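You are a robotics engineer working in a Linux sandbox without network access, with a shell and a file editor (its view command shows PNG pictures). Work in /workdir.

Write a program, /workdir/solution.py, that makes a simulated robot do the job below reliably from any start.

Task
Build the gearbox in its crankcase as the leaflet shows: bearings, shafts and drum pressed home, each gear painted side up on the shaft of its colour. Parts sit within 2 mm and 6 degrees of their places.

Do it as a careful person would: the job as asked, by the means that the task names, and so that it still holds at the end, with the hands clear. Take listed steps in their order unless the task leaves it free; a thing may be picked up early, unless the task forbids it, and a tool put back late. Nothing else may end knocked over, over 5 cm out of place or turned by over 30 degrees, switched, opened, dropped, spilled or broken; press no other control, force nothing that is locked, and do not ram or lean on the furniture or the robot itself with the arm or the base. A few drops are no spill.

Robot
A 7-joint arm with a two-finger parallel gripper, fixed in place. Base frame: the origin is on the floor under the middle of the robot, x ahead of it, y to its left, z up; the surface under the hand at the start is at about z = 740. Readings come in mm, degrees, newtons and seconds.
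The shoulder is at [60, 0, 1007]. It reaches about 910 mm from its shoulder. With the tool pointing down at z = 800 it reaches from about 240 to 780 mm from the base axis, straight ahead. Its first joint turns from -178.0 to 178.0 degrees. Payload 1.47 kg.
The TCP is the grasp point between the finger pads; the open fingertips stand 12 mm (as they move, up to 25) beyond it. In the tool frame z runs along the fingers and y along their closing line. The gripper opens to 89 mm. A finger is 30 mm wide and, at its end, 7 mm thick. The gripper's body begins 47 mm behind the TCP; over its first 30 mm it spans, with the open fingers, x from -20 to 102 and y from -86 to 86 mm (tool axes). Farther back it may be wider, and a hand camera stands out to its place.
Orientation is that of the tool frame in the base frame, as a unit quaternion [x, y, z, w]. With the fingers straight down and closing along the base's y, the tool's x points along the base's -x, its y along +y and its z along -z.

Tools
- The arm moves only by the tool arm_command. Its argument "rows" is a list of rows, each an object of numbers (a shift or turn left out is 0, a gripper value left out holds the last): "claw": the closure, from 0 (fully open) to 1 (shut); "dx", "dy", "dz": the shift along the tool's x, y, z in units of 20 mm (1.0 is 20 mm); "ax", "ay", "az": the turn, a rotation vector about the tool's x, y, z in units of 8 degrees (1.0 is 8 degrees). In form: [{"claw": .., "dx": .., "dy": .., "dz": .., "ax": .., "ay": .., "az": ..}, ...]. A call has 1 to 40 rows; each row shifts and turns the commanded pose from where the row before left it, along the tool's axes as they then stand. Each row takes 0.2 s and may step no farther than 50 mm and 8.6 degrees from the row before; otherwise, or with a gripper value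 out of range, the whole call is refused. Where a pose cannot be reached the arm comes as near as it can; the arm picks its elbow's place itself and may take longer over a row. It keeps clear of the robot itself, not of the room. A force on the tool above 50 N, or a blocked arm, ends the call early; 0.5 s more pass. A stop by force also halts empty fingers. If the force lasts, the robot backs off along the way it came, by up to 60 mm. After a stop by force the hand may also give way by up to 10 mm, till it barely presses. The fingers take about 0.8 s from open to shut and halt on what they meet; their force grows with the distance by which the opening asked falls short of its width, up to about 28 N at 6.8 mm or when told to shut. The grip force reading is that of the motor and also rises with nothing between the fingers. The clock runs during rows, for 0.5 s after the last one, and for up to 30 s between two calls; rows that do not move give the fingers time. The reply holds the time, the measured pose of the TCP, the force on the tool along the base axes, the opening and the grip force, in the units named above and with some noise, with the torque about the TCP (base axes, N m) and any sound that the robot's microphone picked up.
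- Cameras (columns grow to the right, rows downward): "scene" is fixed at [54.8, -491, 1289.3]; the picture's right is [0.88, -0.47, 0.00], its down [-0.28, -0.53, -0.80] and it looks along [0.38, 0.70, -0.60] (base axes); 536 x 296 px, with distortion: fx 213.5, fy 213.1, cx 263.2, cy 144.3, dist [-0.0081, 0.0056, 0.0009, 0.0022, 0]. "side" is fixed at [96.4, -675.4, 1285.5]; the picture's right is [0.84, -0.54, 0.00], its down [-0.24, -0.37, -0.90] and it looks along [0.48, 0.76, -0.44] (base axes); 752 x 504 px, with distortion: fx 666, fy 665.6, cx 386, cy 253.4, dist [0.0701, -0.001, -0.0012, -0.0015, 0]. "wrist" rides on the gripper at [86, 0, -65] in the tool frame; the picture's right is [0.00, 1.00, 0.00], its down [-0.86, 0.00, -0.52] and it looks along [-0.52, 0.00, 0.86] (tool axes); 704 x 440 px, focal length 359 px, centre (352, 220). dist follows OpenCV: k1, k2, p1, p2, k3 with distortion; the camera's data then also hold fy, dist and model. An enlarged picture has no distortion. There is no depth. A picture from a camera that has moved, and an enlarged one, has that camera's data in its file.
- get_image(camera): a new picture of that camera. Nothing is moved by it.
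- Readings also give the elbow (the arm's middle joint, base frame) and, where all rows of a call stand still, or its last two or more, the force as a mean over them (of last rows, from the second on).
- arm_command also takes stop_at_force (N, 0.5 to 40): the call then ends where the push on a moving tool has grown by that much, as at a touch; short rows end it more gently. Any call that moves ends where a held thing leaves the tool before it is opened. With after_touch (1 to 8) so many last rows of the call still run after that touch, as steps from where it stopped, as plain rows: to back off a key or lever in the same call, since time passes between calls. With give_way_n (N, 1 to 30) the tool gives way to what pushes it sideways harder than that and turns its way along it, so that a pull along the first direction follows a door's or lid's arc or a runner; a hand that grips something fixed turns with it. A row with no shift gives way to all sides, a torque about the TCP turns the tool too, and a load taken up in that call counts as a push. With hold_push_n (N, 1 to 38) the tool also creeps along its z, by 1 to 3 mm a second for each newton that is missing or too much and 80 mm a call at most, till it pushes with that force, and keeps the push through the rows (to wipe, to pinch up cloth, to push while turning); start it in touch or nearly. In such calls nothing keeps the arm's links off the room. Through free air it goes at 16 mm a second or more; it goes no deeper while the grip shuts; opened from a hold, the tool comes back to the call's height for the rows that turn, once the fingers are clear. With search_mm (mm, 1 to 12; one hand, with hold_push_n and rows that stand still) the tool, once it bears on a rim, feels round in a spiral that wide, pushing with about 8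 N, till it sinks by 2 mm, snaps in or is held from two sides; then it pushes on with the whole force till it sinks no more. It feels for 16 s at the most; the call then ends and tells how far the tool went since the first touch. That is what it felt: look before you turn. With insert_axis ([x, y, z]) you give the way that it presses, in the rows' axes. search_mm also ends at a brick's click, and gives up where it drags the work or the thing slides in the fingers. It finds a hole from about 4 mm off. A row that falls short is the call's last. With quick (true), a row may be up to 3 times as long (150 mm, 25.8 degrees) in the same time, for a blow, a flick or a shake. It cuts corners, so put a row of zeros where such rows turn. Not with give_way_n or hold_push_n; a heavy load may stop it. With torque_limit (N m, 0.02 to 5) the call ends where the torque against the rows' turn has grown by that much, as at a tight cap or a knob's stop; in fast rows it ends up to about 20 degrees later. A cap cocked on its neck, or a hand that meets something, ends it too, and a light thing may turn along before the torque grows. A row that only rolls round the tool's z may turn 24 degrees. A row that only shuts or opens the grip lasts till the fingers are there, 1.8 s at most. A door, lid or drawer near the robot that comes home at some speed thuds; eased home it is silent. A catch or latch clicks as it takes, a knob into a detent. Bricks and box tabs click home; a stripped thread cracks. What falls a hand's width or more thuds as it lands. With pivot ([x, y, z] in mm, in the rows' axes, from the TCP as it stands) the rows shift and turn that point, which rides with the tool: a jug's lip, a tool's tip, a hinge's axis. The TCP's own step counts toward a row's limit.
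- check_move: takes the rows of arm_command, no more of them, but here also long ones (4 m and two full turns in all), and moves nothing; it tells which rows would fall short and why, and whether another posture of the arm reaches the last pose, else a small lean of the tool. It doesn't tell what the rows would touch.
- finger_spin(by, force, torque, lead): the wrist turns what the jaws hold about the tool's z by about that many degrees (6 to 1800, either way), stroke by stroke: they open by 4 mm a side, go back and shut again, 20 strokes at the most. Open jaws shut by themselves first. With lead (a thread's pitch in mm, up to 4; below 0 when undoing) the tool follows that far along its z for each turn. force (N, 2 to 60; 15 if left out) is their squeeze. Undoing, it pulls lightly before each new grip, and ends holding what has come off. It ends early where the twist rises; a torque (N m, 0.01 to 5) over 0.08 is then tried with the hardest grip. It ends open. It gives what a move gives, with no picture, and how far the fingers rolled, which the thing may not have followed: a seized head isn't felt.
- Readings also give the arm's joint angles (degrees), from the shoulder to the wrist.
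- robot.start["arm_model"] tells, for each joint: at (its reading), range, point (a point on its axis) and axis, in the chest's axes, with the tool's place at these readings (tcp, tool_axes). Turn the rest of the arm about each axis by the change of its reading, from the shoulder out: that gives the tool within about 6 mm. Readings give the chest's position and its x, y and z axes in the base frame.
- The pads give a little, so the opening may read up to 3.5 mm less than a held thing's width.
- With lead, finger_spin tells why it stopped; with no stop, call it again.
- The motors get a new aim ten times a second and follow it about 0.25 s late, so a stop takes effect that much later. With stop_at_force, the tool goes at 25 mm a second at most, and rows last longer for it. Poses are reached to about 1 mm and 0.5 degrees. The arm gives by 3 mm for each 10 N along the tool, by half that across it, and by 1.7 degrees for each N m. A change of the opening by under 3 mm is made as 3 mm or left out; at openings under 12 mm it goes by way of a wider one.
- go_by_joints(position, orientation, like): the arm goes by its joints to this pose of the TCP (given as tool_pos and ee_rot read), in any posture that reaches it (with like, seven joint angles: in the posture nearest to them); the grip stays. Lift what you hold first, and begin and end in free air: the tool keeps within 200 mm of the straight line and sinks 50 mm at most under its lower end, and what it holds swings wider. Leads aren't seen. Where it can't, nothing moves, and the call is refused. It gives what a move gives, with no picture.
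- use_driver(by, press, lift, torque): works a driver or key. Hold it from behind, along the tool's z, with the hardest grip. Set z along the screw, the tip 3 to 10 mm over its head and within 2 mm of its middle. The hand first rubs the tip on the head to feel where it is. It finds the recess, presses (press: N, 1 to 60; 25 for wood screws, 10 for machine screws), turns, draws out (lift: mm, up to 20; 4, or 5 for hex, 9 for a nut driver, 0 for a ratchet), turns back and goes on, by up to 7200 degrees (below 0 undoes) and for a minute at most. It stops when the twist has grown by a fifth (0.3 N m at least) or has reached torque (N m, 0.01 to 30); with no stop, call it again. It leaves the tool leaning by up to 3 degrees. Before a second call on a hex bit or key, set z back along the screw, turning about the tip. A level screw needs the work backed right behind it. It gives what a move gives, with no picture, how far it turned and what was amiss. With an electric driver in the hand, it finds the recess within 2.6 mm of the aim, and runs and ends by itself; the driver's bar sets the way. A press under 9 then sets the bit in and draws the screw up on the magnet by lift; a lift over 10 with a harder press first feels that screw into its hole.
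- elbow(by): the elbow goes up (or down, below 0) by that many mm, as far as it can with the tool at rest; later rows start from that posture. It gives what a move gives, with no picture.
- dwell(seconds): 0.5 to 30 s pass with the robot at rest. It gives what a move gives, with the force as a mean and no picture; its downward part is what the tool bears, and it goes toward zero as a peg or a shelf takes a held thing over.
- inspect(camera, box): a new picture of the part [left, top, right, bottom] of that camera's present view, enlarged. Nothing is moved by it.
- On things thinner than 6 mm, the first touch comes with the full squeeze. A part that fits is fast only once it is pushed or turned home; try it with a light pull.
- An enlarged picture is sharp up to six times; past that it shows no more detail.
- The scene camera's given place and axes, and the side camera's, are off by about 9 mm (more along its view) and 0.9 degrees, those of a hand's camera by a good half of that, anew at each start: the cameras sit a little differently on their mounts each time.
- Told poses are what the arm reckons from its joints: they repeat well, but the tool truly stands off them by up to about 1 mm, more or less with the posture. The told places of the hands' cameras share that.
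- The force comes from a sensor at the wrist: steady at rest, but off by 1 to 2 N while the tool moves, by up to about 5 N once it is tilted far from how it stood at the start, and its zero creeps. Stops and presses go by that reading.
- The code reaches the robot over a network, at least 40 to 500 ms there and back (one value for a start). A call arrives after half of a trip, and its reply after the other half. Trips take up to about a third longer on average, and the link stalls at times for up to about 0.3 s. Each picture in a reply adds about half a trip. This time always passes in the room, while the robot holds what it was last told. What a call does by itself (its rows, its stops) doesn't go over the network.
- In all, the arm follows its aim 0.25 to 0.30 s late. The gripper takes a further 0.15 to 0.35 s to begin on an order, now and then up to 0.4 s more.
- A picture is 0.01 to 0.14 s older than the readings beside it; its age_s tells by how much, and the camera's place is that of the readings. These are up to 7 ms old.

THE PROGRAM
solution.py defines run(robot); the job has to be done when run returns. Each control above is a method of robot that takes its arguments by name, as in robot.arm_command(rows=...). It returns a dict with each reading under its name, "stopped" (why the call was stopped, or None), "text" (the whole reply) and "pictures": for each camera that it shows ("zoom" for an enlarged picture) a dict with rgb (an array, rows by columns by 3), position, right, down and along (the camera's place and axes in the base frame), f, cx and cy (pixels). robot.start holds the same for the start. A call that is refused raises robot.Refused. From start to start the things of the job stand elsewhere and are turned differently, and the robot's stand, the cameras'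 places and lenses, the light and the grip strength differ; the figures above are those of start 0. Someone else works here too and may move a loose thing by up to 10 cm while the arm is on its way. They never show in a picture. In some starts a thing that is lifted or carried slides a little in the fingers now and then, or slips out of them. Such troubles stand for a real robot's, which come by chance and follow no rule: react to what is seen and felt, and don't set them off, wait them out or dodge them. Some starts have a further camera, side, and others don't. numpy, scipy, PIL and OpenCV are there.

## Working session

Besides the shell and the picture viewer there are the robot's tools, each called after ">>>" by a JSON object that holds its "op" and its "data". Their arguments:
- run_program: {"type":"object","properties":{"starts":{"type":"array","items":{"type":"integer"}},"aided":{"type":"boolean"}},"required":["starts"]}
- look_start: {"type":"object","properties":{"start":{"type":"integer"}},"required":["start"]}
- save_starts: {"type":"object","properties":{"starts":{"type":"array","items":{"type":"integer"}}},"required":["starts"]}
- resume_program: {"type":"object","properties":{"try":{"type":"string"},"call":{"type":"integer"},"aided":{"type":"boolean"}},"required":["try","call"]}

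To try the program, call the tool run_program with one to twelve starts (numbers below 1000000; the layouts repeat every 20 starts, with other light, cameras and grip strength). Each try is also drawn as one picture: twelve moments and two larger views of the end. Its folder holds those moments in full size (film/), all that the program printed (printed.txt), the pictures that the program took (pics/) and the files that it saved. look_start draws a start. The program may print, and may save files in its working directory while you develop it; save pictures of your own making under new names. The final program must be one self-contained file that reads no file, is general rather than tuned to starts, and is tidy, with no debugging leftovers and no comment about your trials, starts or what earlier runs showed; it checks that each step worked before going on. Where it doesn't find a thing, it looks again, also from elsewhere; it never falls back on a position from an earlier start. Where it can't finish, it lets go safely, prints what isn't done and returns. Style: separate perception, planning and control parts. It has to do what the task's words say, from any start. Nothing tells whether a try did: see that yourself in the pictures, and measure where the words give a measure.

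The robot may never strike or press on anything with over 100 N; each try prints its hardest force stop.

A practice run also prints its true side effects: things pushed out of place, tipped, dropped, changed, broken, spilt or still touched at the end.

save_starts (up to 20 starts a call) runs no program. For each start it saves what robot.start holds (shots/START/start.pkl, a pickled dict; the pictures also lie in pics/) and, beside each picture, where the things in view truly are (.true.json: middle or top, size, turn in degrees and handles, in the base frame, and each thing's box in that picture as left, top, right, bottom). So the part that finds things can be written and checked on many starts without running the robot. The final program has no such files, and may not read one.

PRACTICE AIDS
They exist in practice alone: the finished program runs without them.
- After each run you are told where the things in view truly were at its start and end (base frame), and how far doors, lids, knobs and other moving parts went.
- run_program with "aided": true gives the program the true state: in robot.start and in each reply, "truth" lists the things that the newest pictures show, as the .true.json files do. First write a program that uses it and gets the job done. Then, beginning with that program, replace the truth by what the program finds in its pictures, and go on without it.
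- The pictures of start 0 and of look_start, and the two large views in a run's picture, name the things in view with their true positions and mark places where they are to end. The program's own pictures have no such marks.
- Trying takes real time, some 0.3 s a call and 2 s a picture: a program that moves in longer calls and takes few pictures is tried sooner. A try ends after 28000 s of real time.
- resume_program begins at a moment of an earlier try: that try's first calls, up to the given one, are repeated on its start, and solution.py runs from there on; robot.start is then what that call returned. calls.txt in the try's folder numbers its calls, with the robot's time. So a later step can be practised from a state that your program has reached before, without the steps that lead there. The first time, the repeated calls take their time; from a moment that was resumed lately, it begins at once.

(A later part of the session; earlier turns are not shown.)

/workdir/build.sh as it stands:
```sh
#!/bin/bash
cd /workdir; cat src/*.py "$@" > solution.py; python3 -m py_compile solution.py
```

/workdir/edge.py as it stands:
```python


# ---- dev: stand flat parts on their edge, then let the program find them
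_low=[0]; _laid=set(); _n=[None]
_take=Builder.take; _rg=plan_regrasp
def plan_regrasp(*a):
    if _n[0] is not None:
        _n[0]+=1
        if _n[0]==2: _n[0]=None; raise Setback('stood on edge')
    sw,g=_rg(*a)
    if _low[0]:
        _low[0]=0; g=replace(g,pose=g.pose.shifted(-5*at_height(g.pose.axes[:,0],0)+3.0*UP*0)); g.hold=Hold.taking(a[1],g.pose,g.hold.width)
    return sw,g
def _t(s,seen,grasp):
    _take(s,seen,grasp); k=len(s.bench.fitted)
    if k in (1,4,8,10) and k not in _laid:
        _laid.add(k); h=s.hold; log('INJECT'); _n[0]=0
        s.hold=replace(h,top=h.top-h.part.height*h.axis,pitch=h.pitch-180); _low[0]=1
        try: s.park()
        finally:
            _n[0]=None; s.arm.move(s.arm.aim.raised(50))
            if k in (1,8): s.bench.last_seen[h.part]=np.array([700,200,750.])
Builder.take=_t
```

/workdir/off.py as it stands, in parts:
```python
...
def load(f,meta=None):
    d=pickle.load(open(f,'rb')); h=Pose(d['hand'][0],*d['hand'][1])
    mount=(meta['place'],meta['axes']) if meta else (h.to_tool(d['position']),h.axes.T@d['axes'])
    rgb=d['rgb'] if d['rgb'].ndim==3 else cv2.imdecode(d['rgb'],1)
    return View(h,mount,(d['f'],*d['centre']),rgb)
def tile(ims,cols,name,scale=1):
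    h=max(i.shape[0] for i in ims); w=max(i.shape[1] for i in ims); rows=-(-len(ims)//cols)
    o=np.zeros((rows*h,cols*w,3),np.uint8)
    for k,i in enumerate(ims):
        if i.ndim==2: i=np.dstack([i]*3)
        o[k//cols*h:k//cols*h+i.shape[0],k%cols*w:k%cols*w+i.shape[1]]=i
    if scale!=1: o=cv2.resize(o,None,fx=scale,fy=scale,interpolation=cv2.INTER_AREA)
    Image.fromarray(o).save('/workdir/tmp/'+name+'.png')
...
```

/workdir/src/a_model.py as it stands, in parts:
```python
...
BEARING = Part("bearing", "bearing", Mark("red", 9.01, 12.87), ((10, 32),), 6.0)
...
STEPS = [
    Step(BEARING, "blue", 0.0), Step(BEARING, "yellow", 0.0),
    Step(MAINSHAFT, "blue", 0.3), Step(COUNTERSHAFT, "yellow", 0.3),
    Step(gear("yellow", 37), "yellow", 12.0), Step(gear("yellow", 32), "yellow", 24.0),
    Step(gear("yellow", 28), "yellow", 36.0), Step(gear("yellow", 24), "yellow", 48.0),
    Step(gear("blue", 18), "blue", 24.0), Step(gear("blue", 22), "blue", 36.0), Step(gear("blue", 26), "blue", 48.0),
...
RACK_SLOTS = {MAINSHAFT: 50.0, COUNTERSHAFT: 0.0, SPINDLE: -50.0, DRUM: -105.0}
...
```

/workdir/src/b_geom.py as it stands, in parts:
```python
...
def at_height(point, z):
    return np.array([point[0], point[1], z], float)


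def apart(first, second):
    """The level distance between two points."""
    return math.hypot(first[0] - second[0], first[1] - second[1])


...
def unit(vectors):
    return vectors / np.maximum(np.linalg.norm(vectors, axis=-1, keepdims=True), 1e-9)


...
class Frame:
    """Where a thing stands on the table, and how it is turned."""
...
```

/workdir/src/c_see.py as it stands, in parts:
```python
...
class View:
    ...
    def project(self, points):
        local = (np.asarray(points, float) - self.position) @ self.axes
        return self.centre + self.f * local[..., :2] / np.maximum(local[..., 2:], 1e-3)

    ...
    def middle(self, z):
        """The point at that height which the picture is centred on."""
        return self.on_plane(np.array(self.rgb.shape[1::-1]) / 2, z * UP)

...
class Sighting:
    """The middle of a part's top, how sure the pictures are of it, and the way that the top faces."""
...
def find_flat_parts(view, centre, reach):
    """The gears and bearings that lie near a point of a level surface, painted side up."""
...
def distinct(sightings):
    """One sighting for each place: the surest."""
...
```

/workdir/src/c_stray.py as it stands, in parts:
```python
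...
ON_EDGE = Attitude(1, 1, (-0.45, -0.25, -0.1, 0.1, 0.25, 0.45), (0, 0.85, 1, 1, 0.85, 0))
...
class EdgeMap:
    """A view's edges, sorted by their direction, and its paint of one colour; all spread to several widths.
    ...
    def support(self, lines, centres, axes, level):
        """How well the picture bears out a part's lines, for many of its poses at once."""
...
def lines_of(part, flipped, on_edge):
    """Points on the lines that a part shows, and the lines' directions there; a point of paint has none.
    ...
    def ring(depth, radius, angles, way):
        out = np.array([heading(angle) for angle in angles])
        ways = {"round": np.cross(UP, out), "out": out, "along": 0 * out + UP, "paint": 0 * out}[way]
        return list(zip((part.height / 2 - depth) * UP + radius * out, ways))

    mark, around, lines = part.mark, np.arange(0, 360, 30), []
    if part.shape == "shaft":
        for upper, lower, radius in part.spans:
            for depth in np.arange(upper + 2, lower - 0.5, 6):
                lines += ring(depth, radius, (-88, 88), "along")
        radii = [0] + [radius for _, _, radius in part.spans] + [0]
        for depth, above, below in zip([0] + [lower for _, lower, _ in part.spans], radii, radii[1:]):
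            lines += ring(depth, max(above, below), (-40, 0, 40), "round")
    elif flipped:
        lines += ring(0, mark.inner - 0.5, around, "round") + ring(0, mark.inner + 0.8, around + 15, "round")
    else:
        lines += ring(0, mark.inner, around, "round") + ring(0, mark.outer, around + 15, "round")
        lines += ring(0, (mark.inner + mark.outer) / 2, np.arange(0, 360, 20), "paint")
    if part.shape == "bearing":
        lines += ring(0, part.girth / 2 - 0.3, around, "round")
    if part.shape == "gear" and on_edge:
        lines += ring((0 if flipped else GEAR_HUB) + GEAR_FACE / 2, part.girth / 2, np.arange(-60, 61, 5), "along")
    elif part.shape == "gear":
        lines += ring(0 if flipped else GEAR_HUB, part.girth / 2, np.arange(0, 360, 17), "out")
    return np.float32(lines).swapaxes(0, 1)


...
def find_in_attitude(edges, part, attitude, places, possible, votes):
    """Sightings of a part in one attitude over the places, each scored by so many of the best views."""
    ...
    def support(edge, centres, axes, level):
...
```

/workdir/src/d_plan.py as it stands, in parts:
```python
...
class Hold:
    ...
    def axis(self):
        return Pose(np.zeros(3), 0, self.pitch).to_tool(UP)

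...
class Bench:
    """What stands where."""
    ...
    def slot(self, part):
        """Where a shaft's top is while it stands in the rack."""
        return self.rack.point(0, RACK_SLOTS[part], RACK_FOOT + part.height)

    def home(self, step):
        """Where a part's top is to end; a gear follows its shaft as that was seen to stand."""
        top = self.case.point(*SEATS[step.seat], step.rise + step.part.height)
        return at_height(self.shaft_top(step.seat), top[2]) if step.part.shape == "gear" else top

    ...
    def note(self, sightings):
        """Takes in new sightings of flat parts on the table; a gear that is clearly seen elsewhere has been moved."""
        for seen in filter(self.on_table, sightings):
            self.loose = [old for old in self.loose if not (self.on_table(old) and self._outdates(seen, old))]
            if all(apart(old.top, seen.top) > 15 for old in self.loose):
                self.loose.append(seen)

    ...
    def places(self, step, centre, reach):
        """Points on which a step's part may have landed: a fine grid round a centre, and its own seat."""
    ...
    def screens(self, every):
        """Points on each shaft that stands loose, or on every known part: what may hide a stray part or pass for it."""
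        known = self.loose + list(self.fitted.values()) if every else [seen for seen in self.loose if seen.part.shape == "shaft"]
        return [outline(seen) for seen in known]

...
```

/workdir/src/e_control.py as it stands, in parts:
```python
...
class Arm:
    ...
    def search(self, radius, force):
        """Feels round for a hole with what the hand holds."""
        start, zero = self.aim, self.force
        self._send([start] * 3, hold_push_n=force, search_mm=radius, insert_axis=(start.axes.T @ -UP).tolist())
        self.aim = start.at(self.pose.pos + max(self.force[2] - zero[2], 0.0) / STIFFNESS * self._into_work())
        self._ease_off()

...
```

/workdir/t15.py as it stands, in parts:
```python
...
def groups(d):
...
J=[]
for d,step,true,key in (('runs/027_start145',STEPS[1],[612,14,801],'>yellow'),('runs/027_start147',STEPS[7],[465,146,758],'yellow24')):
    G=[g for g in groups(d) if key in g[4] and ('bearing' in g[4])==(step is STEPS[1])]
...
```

```bash
cd /workdir && cat off.py | head -30; grep -n "SURE\|DOUBT" src/*.py | head -5; cat > t21.py <<'E'
exec(open('t15.py').read().split('def one')[0])
def views(d,g): return [load([f for f in glob.glob(d+'/v*_*.pkl') if int(re.search(r'v(\d+)_',f)[1])==n][0]) for n in g[3]]
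ims=[]
for d,true in (('runs/029_start151',[427,-50,756]),('runs/029_start152',[423,-76,756])):
    G=[g for g in groups(d) if g[0]=='ex' and apart(g[1],true)<60]
    print([ (g[1].round(),g[2],g[3]) for g in G])
    for v in views(d,G[0]):
        p=v.project(np.array(true,float)).astype(int); ims.append(v.rgb[p[1]-40:p[1]+40,p[0]-50:p[0]+50])
tile(ims,4,'a',3)
E
python3 t21.py
```

```text
import glob,pickle,os,sys,time
for f in sorted(glob.glob('/workdir/src/*.py')): exec(compile(open(f).read(),f,'exec'))
from PIL import Image
def load(f,meta=None):
    d=pickle.load(open(f,'rb')); h=Pose(d['hand'][0],*d['hand'][1])
    mount=(meta['place'],meta['axes']) if meta else (h.to_tool(d['position']),h.axes.T@d['axes'])
    rgb=d['rgb'] if d['rgb'].ndim==3 else cv2.imdecode(d['rgb'],1)
    return View(h,mount,(d['f'],*d['centre']),rgb)
def tile(ims,cols,name,scale=1):
    h=max(i.shape[0] for i in ims); w=max(i.shape[1] for i in ims); rows=-(-len(ims)//cols)
    o=np.zeros((rows*h,cols*w,3),np.uint8)
    for k,i in enumerate(ims):
        if i.ndim==2: i=np.dstack([i]*3)
        o[k//cols*h:k//cols*h+i.shape[0],k%cols*w:k%cols*w+i.shape[1]]=i
    if scale!=1: o=cv2.resize(o,None,fx=scale,fy=scale,interpolation=cv2.INTER_AREA)
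    Image.fromarray(o).save('/workdir/tmp/'+name+'.png')
def kind(t):
    n=t['name']
    if 'gear' not in n or t['size'][2]>20: return None
    if 'bearing' in n: return BEARING
    return min([p for p in FLAT_PARTS if p.shape=='gear' and p.mark.colour in n.replace('-',' ').split()],key=lambda p:abs(p.width-t['size'][0]))

PARTS={p.name:p for p in [s.part for s in STEPS]}
def samples(pattern):
    out=[]
    for f in sorted(glob.glob(pattern+'/drop*.meta')):
        d=os.path.dirname(f); n=os.path.basename(f)[:-5]; m=pickle.load(open(f,'rb')); part=PARTS[m['part']]
        prev=os.path.join(d,'drop%d.meta'%(int(n[4:])-1)); old=[tuple(t['centre']) for t in pickle.load(open(prev,'rb'))['truth']] if os.path.exists(prev) else []
        def is_it(t):
            if part.shape=='shaft': return t['name']==part.name
src/c_see.py:6:SURE = {"bearing": 0.85, "gear": 0.62, "shaft": 0.68}     # scores of find_stray that leave no doubt
src/c_see.py:7:DOUBT = 0.15                                              # how far below these a find is still worth a try
src/c_stray.py:184:    fair = [seen for seen in finds if seen.score > SURE[seen.part.shape] - DOUBT / 2]
src/c_stray.py:185:    return (any(seen.score > SURE[seen.part.shape] for seen in finds)
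src/e_control.py:295:        return bench.note_stray(best) if best.score > SURE[part.shape] - DOUBT else None
[(array([427., -50., 756.]), 60, [30, 31, 32, 33]), (array([427., -50., 756.]), 60, [40, 41, 42, 43]), (array([427., -50., 756.]), 60, [50, 51, 52, 53])]
[(array([424., -75., 754.]), 60, [40, 41, 42, 43]), (array([423., -74., 754.]), 60, [50, 51, 52, 53])]
```

View /workdir/tmp/a.png

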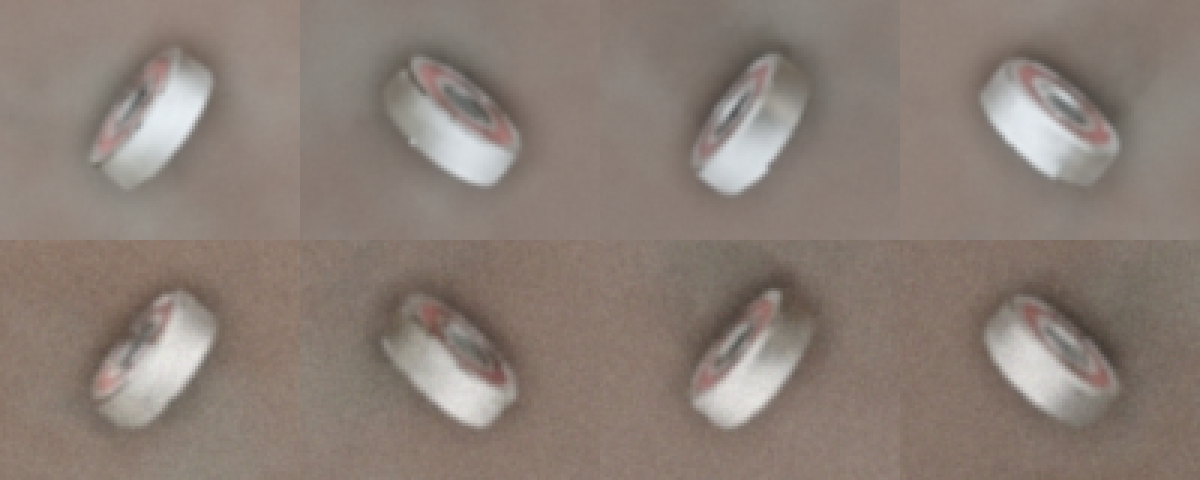

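```bash
cd /workdir && python3 - <<'E'
import re
s=open('src/c_stray.py').read()
old=s[s.index('    elif flipped:\n'):s.index('    return np.float32(lines).swapaxes')]
new='''    elif part.shape == "bearing" and on_edge:
        lines += ring(0, (mark.inner + mark.outer) / 2, np.arange(0, 360, 20), "paint")
        lines += ring(part.height, part.girth / 2 - 0.3, np.arange(-70, 71, 14), "round")
        for depth in (2, 4, 6, 8):
            lines += ring(depth, part.girth / 2, (-88, 88), "along")
'''+old
s=s.replace(old,new)
open('src/c_stray.py','w').write(s)
E
cat > t22.py <<'E'
exec(open('t15.py').read().split('def one')[0])
def views(d,g): return [load([f for f in glob.glob(d+'/v*_*.pkl') if int(re.search(r'v(\d+)_',f)[1])==n][0]) for n in g[3]]
def one(a):
    cv2.setNumThreads(1); d,step,true,g=a; vs=views(d,g)
    b=Bench(Frame(np.array([602.3,37.3,785]),0)); b.rack=Frame(np.array([740,-190,740.]),0)
    for s in STEPS[:STEPS.index(step)]: b.fitted[s]=Sighting(s.part,b.home(s))
    b.loose=[Sighting(p,b.slot(p)) for p in RACK_SLOTS if all(s.part!=p for s in b.fitted)]
    b.note(distinct([seen for view in vs for seen in find_flat_parts(view, view.middle(b.table), 330) if seen.score>0.8 and seen.part!=step.part]))
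    edges=[EdgeMap(v,'red',b.screens(every=True)) for v in vs]
    s=max(find_in_attitude(edges,step.part,ON_EDGE,b.places(step,at_height(g[1],740),g[2]),b.has_room,2),key=lambda s:s.score)
    return d[-3:],g[0],g[1].round()[:2],g[2],(s.centre-true).round(),round(s.score,2),s.axis.round(2)
J=[]
for d,true in (('runs/029_start151',[427,-50,756]),('runs/029_start152',[423,-76,756]),('runs/027_start145',[612,14,801])):
    G=[g for g in groups(d) if 'bearing>yellow' in g[4]]
    J+=[(d,STEPS[1],np.array(true,float),g) for g in G[:6]]
with Pool(2) as p:
    for o in p.map(one,J,1): print(*o)
E
time python3 t22.py
```

```text
151 ex [700. 200.] 130 [232. 125.  59.] 0.43 [-0.99 -0.1   0.06]
151 wide [600.   0.] 520 [-0.  0. -1.] 0.69 [0.08 1.   0.02]
151 ex [427. -50.] 60 [-1. -0. -0.] 0.72 [ 0.14  0.99 -0.  ]
151 wide [600.   0.] 520 [ 182. -211.   -1.] 0.68 [ 0.98 -0.19  0.06]
151 ex [427. -50.] 60 [-0. -0.  0.] 0.71 [ 0.12  0.99 -0.02]
151 wide [600.   0.] 520 [-0. -0. -0.] 0.75 [ 0.12  0.99 -0.  ]
152 ex [700. 200.] 130 [235. 151.  55.] 0.36 [0.99 0.12 0.11]
152 wide [600.   0.] 520 [ 246. -219.   -1.] 0.68 [ 0.99  0.12 -0.1 ]
152 ex [566.  72.] 60 [193. 139.  63.] 0.35 [ 0.98  0.17 -0.1 ]
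152 wide [600.   0.] 520 [ 0.  1. -0.] 0.63 [-0.2  -0.98 -0.07]
152 ex [424. -75.] 60 [-0. -0. -2.] 0.66 [ 0.18  0.98 -0.03]
152 wide [600.   0.] 520 [ 0. -0. -0.] 0.6 [-0.17 -0.98 -0.03]
145 ex [634.  38.] 130 [0. 1. 1.] 0.74 [-0.59 -0.8   0.07]
145 wide [600.   0.] 520 [ 1.  1. -0.] 0.59 [-0.65 -0.75 -0.08]
145 ex [634.  69.] 60 [-0.  1.  0.] 0.79 [ 0.62  0.78 -0.09]
145 wide [600.   0.] 520 [-0.  1.  1.] 0.66 [-0.65 -0.75 -0.09]
145 ex [632.  70.] 60 [-0.  0. -0.] 0.8 [ 0.58  0.81 -0.09]
145 wide [600.   0.] 520 [ 0.  2. -1.] 0.55 [0.66 0.75 0.1 ]
real	2m37.387s
user	5m6.868s
sys	0m3.989s
```

```bash
cd /workdir && cat > t23.py <<'E'
exec(open('t15.py').read().split('def one')[0])
def views(d,g): return [load([f for f in glob.glob(d+'/v*_*.pkl') if int(re.search(r'v(\d+)_',f)[1])==n][0]) for n in g[3]]
L=lines_of(BEARING,False,True); cuts={'paint':(0,18),'far':(18,29),'side':(29,37),'near':(37,49)}
print(L.shape)
for d,true,ax in (('runs/029_start151',[426.5,-50,756],[.12,.99,0]),('runs/029_start152',[423,-76,755.5],[.18,.98,0])):
    G=[g for g in groups(d) if g[0]=='ex' and apart(g[1],true)<60]
    for v in views(d,G[0]):
        e=EdgeMap(v,'red',[]); c=np.array([true],float); a=unit(np.array([ax],float)); a*=np.sign(a@(v.position-c[0]))
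        print({k:round(float(e.support(L[:,i:j],c,a,2)[0]),2) for k,(i,j) in cuts.items()})
E
python3 t23.py; grep -n "CHANNELS" src/*.py | head -3
```

```text
(2, 49, 3)
{'paint': 0.54, 'far': 0.76, 'side': 0.64, 'near': 0.7}
{'paint': 0.57, 'far': 0.72, 'side': 0.79, 'near': 0.76}
{'paint': 0.27, 'far': 0.78, 'side': 0.75, 'near': 0.71}
{'paint': 0.53, 'far': 0.87, 'side': 0.84, 'near': 0.74}
{'paint': 0.3, 'far': 0.8, 'side': 0.76, 'near': 0.51}
{'paint': 0.45, 'far': 0.82, 'side': 0.73, 'near': 0.65}
{'paint': 0.51, 'far': 0.76, 'side': 0.46, 'near': 0.75}
{'paint': 0.46, 'far': 0.79, 'side': 0.7, 'near': 0.63}
src/c_see.py:5:CHANNELS = {"red": (1, -2, 1), "yellow": (0, 1, -1), "blue": (-1, 0, 1), "grey": (0.3, 0.4, 0.3)}
src/c_see.py:44:            plane = self.rgb.astype(np.float32) @ np.float32(CHANNELS[colour])
src/c_stray.py:44:        paint = cv2.morphologyEx(picture @ np.float32(CHANNELS[colour]), cv2.MORPH_TOPHAT, np.ones((21, 21)))
```

```bash
cd /workdir && python3 - <<'E'
s=open('src/c_stray.py').read()
s=s.replace('''        lines += ring(0, (mark.inner + mark.outer) / 2, np.arange(0, 360, 20), "paint")
        lines += ring(part.height''','''        lines += ring(0, (mark.inner + mark.outer) / 2, np.r_[60:121:12, 240:301:12], "paint")
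        lines += ring(part.height''')
open('src/c_stray.py','w').write(s)
E
sed -i "s/cuts=.*/cuts={'paint':(0,12),'all':(0,99)}/" t23.py; python3 t23.py; sed -i 's/G\[:6\]/G[:4]/' t22.py; time python3 t22.py
```

```text
(2, 43, 3)
{'paint': 0.98, 'all': 0.78}
{'paint': 0.97, 'all': 0.82}
{'paint': 0.58, 'all': 0.7}
{'paint': 0.96, 'all': 0.85}
{'paint': 0.64, 'all': 0.67}
{'paint': 0.81, 'all': 0.75}
{'paint': 0.95, 'all': 0.75}
{'paint': 0.9, 'all': 0.76}
151 ex [700. 200.] 130 [233. 125.  59.] 0.49 [-0.99 -0.11  0.05]
151 wide [600.   0.] 520 [-0.  0. -0.] 0.81 [0.08 1.   0.02]
151 ex [427. -50.] 60 [-1. -0. -0.] 0.86 [-0.13 -0.99  0.02]
151 wide [600.   0.] 520 [-0. -1. -1.] 0.73 [ 0.12  0.99 -0.03]
152 ex [700. 200.] 130 [232. 151.  53.] 0.42 [ 0.99 -0.13  0.09]
152 wide [600.   0.] 520 [ 246. -219.   -2.] 0.66 [ 0.99  0.11 -0.1 ]
152 ex [566.  72.] 60 [193. 139.  62.] 0.4 [ 0.98  0.17 -0.1 ]
152 wide [600.   0.] 520 [0. 1. 0.] 0.72 [-0.2  -0.98 -0.08]
145 ex [634.  38.] 130 [0. 1. 1.] 0.8 [-0.59 -0.81  0.07]
145 wide [600.   0.] 520 [0. 0. 0.] 0.68 [0.66 0.75 0.09]
145 ex [634.  69.] 60 [-0.  0.  0.] 0.8 [-0.61 -0.79  0.1 ]
145 wide [600.   0.] 520 [-0.  1.  1.] 0.75 [0.65 0.75 0.09]
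real	1m42.577s
user	3m20.106s
sys	0m2.468s
```

```bash
cd /workdir && sed -n 76,108p src/c_stray.py && ./build.sh dev.py edge.py && wc -l solution.py
```

```text
    """
    def ring(depth, radius, angles, way):
        out = np.array([heading(angle) for angle in angles])
        ways = {"round": np.cross(UP, out), "out": out, "along": 0 * out + UP, "paint": 0 * out}[way]
        return list(zip((part.height / 2 - depth) * UP + radius * out, ways))

    mark, around, lines = part.mark, np.arange(0, 360, 30), []
    if part.shape == "shaft":
        for upper, lower, radius in part.spans:
            for depth in np.arange(upper + 2, lower - 0.5, 6):
                lines += ring(depth, radius, (-88, 88), "along")
        radii = [0] + [radius for _, _, radius in part.spans] + [0]
        for depth, above, below in zip([0] + [lower for _, lower, _ in part.spans], radii, radii[1:]):
            lines += ring(depth, max(above, below), (-40, 0, 40), "round")
    elif part.shape == "bearing" and on_edge:
        lines += ring(0, (mark.inner + mark.outer) / 2, np.r_[60:121:12, 240:301:12], "paint")
        lines += ring(part.height, part.girth / 2 - 0.3, np.arange(-70, 71, 14), "round")
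        for depth in (2, 4, 6, 8):
            lines += ring(depth, part.girth / 2, (-88, 88), "along")
    elif flipped:
        lines += ring(0, mark.inner - 0.5, around, "round") + ring(0, mark.inner + 0.8, around + 15, "round")
    else:
        lines += ring(0, mark.inner, around, "round") + ring(0, mark.outer, around + 15, "round")
        lines += ring(0, (mark.inner + mark.outer) / 2, np.arange(0, 360, 20), "paint")
    if part.shape == "bearing":
        lines += ring(0, part.girth / 2 - 0.3, around, "round")
    if part.shape == "gear" and on_edge:
        lines += ring((0 if flipped else GEAR_HUB) + GEAR_FACE / 2, part.girth / 2, np.arange(-60, 61, 5), "along")
    elif part.shape == "gear":
        lines += ring(0 if flipped else GEAR_HUB, part.girth / 2, np.arange(0, 360, 17), "out")
    return np.float32(lines).swapaxes(0, 1)


1914 solution.py
```

>>> {"op": "run_program", "data": {"starts": [151,152]}}

```text
start 151: the program ran to its end; ended at 850 s after 363 calls; force stops 0; side effects: gbx c1 is still touched; picture: runs/030_start151/film.png
truly, at the start (base frame, mm): biggest yellow-ringed gear middle [792.0, 234.0, 746.0], turned -126.0 degrees; big yellow-ringed gear middle [542.0, 213.0, 746.0], turned -114.0 degrees; small yellow-ringed gear middle [626.0, 260.0, 746.0], turned -96.0 degrees; smallest yellow-ringed gear middle [530.0, 314.0, 746.0], turned -107.0 degrees; small blue-ringed gear middle [597.0, -201.0, 746.0], turned -102.0 degrees; medium blue-ringed gear middle [699.0, 289.0, 746.0], turned -75.0 degrees; big blue-ringed gear middle [644.0, -136.0, 746.0], turned -78.0 degrees; red-ringed gear middle [614.0, -260.0, 746.0], turned -84.0 degrees; gearbox bearing middle [517.0, -62.0, 745.0], turned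 -120.0 degrees; gearbox bearing middle [463.0, -136.0, 745.0], turned -103.0 degrees; mainshaft middle [740.0, -140.0, 793.0], turned -90.0 degrees; countershaft middle [740.0, -190.0, 787.0], turned -90.0 degrees; kick-start spindle middle [740.0, -240.0, 778.0], turned -90.0 degrees; shift drum middle [740.0, -295.0, 782.0], turned -90.0 degrees
truly, at the end (base frame, mm): biggest yellow-ringed gear middle [480.0, 1.0, 1002.0], turned -174.0 degrees; big yellow-ringed gear middle [542.0, 213.0, 746.0], turned -114.0 degrees; small yellow-ringed gear middle [626.0, 260.0, 746.0], turned -96.0 degrees; smallest yellow-ringed gear middle [530.0, 314.0, 746.0], turned -107.0 degrees; small blue-ringed gear middle [597.0, -201.0, 746.0], turned -102.0 degrees; medium blue-ringed gear middle [699.0, 289.0, 746.0], turned -75.0 degrees; big blue-ringed gear middle [644.0, -136.0, 746.0], turned -78.0 degrees; red-ringed gear middle [614.0, -260.0, 746.0], turned -84.0 degrees; gearbox bearing middle [635.0, 38.0, 790.0], turned -52.0 degrees; gearbox bearing middle [635.0, 75.0, 790.0], turned -104.0 degrees; mainshaft middle [635.0, 75.0, 834.0], turned -90.0 degrees; countershaft middle [635.0, 38.0, 828.0], turned -134.0 degrees; kick-start spindle middle [740.0, -240.0, 778.0], turned -90.0 degrees; shift drum middle [740.0, -295.0, 782.0], turned -90.0 degrees
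Trying again: stood on edge.
Trying again: stood on edge.
Trying again: a move fell short.
Trying again: it found no way there; nothing moved.
Trying again: it found no way there; nothing moved.
Trying again: it found no way there; nothing moved.
Trying again: it found no way there; nothing moved.
Trying again: it found no way there; nothing moved.
Trying again: it found no way there; nothing moved.
Trying again: it found no way there; nothing moved.
Trying again: it found no way there; nothing moved.
Trying again: it found no way there; nothing moved.
Trying again: it found no way there; nothing moved.
Trying again: it found no way there; nothing moved.
Trying again: it found no way there; nothing moved.
Trying again: it found no way there; nothing moved.
Trying again: it found no way there; nothing moved.
Trying again: it found no way there; nothing moved.
Trying again: it found no way there; nothing moved.
Trying again: it found no way there; nothing moved.
Trying again: it found no way there; nothing moved.
Trying again: it found no way there; nothing moved.
Stopped: the yellow gear with 37 teeth could not be fitted. Not fitted: yellow gear with 37 teeth, yellow gear with 32 teeth, yellow gear with 28 teeth, yellow gear with 24 teeth, blue gear with 18 teeth, blue gear with 22 teeth, blue gear with 26 teeth, kick-start spindle, red gear with 20 teeth, shift drum.
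The hand could not be taken clear.

start 152: the program ran to its end; ended at 2056 s after 694 calls; force stops 0; side effects: none; picture: runs/030_start152/film.png
truly, at the start (base frame, mm): biggest yellow-ringed gear middle [775.0, 318.0, 746.0], turned -63.0 degrees; big yellow-ringed gear middle [479.0, 102.0, 746.0], turned -67.0 degrees; small yellow-ringed gear middle [714.0, 224.0, 746.0], turned -121.0 degrees; smallest yellow-ringed gear middle [612.0, 406.0, 746.0], turned -85.0 degrees; small blue-ringed gear middle [585.0, -243.0, 746.0], turned -87.0 degrees; medium blue-ringed gear middle [649.0, 228.0, 746.0], turned -96.0 degrees; big blue-ringed gear middle [757.0, -63.0, 746.0], turned -112.0 degrees; red-ringed gear middle [671.0, -296.0, 746.0], turned -102.0 degrees; gearbox bearing middle [627.0, -133.0, 745.0], turned -78.0 degrees; gearbox bearing middle [473.0, -135.0, 745.0], turned -68.0 degrees; mainshaft middle [740.0, -140.0, 793.0], turned -90.0 degrees; countershaft middle [740.0, -190.0, 787.0], turned -90.0 degrees; kick-start spindle middle [740.0, -240.0, 778.0], turned -90.0 degrees; shift drum middle [740.0, -295.0, 782.0], turned -90.0 degrees
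truly, at the end (base frame, mm): biggest yellow-ringed gear middle [635.0, 37.0, 803.0], turned 23.0 degrees; big yellow-ringed gear middle [635.0, 37.0, 815.0], turned -68.0 degrees; small yellow-ringed gear middle [635.0, 37.0, 827.0], turned -151.0 degrees; smallest yellow-ringed gear middle [635.0, 38.0, 839.0], turned -82.0 degrees; small blue-ringed gear middle [526.0, -307.0, 746.0], turned 49.0 degrees; medium blue-ringed gear middle [708.0, 266.0, 746.0], turned -95.0 degrees; big blue-ringed gear middle [757.0, -63.0, 746.0], turned -112.0 degrees; red-ringed gear middle [671.0, -296.0, 746.0], turned -102.0 degrees; gearbox bearing middle [635.0, 75.0, 790.0], turned -75.0 degrees; gearbox bearing middle [635.0, 37.0, 790.0], turned -90.0 degrees; mainshaft middle [635.0, 75.0, 834.0], turned -89.0 degrees; countershaft middle [635.0, 37.0, 828.0], turned -133.0 degrees; kick-start spindle middle [740.0, -240.0, 778.0], turned -90.0 degrees; shift drum middle [740.0, -295.0, 782.0], turned -90.0 degrees
Trying again: stood on edge.
Trying again: stood on edge.
Trying again: stood on edge.
Trying again: the blue gear with 18 teeth did not come up in the fingers.
Trying again: the blue gear with 18 teeth did not come up in the fingers.
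Stopped: the blue gear with 18 teeth was not found. Not fitted: blue gear with 18 teeth, blue gear with 22 teeth, blue gear with 26 teeth, kick-start spindle, red gear with 20 teeth, shift drum.
```

```bash
cd /workdir && ./sum.sh runs/030_* | cut -c1-900; cat f.sh; ./f.sh runs/030_start151 "fell short" 14 26 | cut -c1-260
```

```text
== runs/030_start151
   bearing>yellow  INJ PARK p-147.0 !stood on edge HUNT X[787,227,754] 0.49 ax[0.13,0.31,0.94] TS X[454,-54,756] 0.83 ax[-0.14,-0.99,-0.02] TS X[454,-54,755] 0.87 ax[0.12,0.99,0.0] RESCUE p89.9 PARK p29.5 snap@19.1
   yellow37>yellow  p16.0 INJ PARK p-147.0 !stood on edge HUNT X[396,122,767] 0.56 ax[-0.33,0.94,0.01] TS X[396,122,768] 0.67 ax[-0.29,0.96,0.04] RESCUE p-87.8 PARK p-57.0 !a move fell short !Refused('it found no way there; nothing moved PARK !Refused('it found no way there; nothing moved PARK !Refused('it found no way there; nothing moved PARK !Refused('it found no way there; nothing moved PARK !Refused('it found no way there; nothing moved PARK !Refused('it found no way there; nothing moved PARK !Refused('it found no way there; nothing moved PARK !Refused('it found no way there; nothing moved PARK !Refused('it
   steps 5 searches 1 resets 2 J 55 reach 2
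== runs/030_start152
   bearing>yellow  INJ PARK p-147.0 !stood on edge HUNT X[638,82,794] 0.71 ax[-0.0,-0.13,0.99] TS X[431,-77,755] 0.81 ax[0.19,0.98,-0.01] TS X[431,-77,754] 0.84 ax[0.21,0.98,-0.02] RESCUE p-91.4 PARK p-57.0 snap@29.9
   yellow37>yellow  p20.0 INJ PARK p-147.0 !stood on edge HUNT X[512,380,766] 0.50 ax[-0.64,0.77,0.01] TS X[173,66,741] 0.31 ax[0.66,0.01,-0.75] TS X[511,380,767] 0.56 ax[-0.62,0.78,0.01] TS X[512,380,766] 0.47 ax[-0.66,0.75,0.0] RESCUE p89.3 PARK p29.5 search[-0.6,-0.5,-5.3] search[-0.3,-0.3,-42.5]
   blue18>blue  INJ PARK p-147.0 !stood on edge HUNT X[652,228,754] 0.54 ax[0.13,-0.05,0.99] TS X[244,53,748] 0.32 ax[-1.0,-0.04,-0.03] TS X[173,82,732] 0.00 TS X[255,192,795] 0.32 ax[0.26,0.96,0.07] RESCUE !blue  did not come up in  HUNT X[722,267,759] 0.49 ax[-0.94,-0.35,-0.07] TS X[283,155,872] 0.35 ax[-0.77,-0.62,0.11] TS X[258,126,761] 0.33 ax[-0.13,0.99,-0.02] TS X[242,269,753] 0.36 ax[-0.99,0.02,-0.15] RESCUE !blue  did not come up in  HUNT X[846,221,788] 0.45 ax[0.2,-0.98,-0.09] TS X[184,172,751] 0.35 ax[0.65,0.01,-0.76] TS X[231,150,755] 0.33 ax[-1.0,-0.04,-0.04] TS X[248,175,748] 0.36 ax[-0.97,0.05
   steps 9 searches 4 resets 9 J 128 reach 0
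#!/bin/bash
# f.sh rundir pattern before [after] [nth]
n=$(grep -n "$2" $1/log.txt | sed -n "${5:-1}p" | cut -d: -f1); sed -n "$((n-$3)),$((n+${4:-0}))p" $1/log.txt | grep -v "^    view\| ins$\| get$\|^< measure_mark\|^< find_stray" | sed 's/mean force.*heard/heard/; s/mean force.*//; s/; the commanded pos.*//; s/the force on the tool changed.*/TOUCH/; s/-0\.0\b/0/g; s/\.0\b//g; s/stopped in row/r/; s/ arm / /' | cut -c1-${W:-150}; echo
< look_closely Fit([416.49,129.83,752.5] M9.28/11.65 1.00)
> grip  S(yellow37 [416.5,129.8,746.5] 1.00) G(P[416.5,129.8,764.5][90,0,0] o66 c25) 18.00 2
  #289 744  n5 P[416.1,129.5,782.3][90.2,-0.1,0.1] F [0.3,0.5,0] w 66.00 J-10/27  
  #290 746 stop_a=6 n5 P[416.3,129.3,764][90.2,-0.1,0.1] F [0.4,1,-0.6] w 66.00 J-16/30 
  #291 748  n4 P[416.3,129.3,764.1][89.8,-0.2,0] F [1.2,0.6,-0.2] w 54.80 J-16/30  
  #292 750 stop_a=15 n7 P[416.5,129.4,791.5][89.8,-0.2,0] F [0.3,0.4,-1.8] w 54.80 J-20/27 
< grip None H([-0.57,0,11.6] p0 q0)
> fit_gear  yellow37>yellow 89.98
> hover_over  yellow37>yellow 89.98 78.80
  #293 755  n22 P[616.1,42.7,920.8][89.8,-0.2,-1] F [0.3,0.2,-2] w 54.80 J-7/67  out of reach, approached as far as the arm can: row 16 (row 16: joint
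< hover_over RAISED Setback('a move fell short')
< fit_gear RAISED Setback('a move fell short')
> recover 
  #294 756  n4 P[616,42.7,920.9][89.8,-0.2,-1] F [0.3,0.5,-1.9] w 54.80 J-7/67  
  #295 758 stop_a=25 n7 P[615,43.4,932.6][89.8,0,-1.6] F [0.2,0.8,-2] w 54.80 J-8/65  out of reach, approached as far as the arm can: row 4 (row 4: jo
> fit_gear  yellow37>yellow 89.98
> hover_over  yellow37>yellow 89.98 78.80
  #296 761  n14 P[478.2,0,1003.9][90,0.2,-0.6] F [0.6,0.7,-1.5] w 54.80 J-38/25  
  #297 763  n3 P[478.2,0,1003.9][90,0.2,-0.6] F [0.5,0.8,-1.6] w 54.80 J-38/25  
  #298 764  n5 P[479.6,0,1020.3][90,0.2,0.1] F [0.6,0.2,-1.6] w 54.80 J-37/26  
< hover_over RAISED Refused('it found no way there; nothing moved')
< fit_gear RAISED Refused('it found no way there; nothing moved')
> recover 
  #300 766  n4 P[479.7,0,1020.2][90,0.2,0.1] F [0.3,0.4,-1.7] w 54.80 J-37/26  
> park 
  #301 768  n7 P[480.6,0.1,1019.8][90,-0.3,0.2] F [0,0.5,-1.8] w 54.80 J-36/26  
< park RAISED Refused('it found no way there; nothing moved')
> recover 
  #303 770  n4 P[480.6,0.1,1019.8][90,-0.3,0.2] F [0.2,0.4,-1.8] w 54.80 J-36/26  
> park 
  #304 772  n7 P[479.7,0,1020.4][90,0.2,0.2] F [0.1,0.5,-1.7] w 54.80 J-37/26  
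< park RAISED Refused('it found no way there; nothing moved')
> recover 
  #306 774  n4 P[479.7,0,1020.4][90,0.2,0.2] F [0.3,0.7,-1.6] w 54.80 J-37/26  
> park 
  #307 776  n7 P[479.7,0,1020][90,0.2,0.2] F [0.3,0.8,-1.7] w 54.80 J-37/26  
< park RAISED Refused('it found no way there; nothing moved')
```

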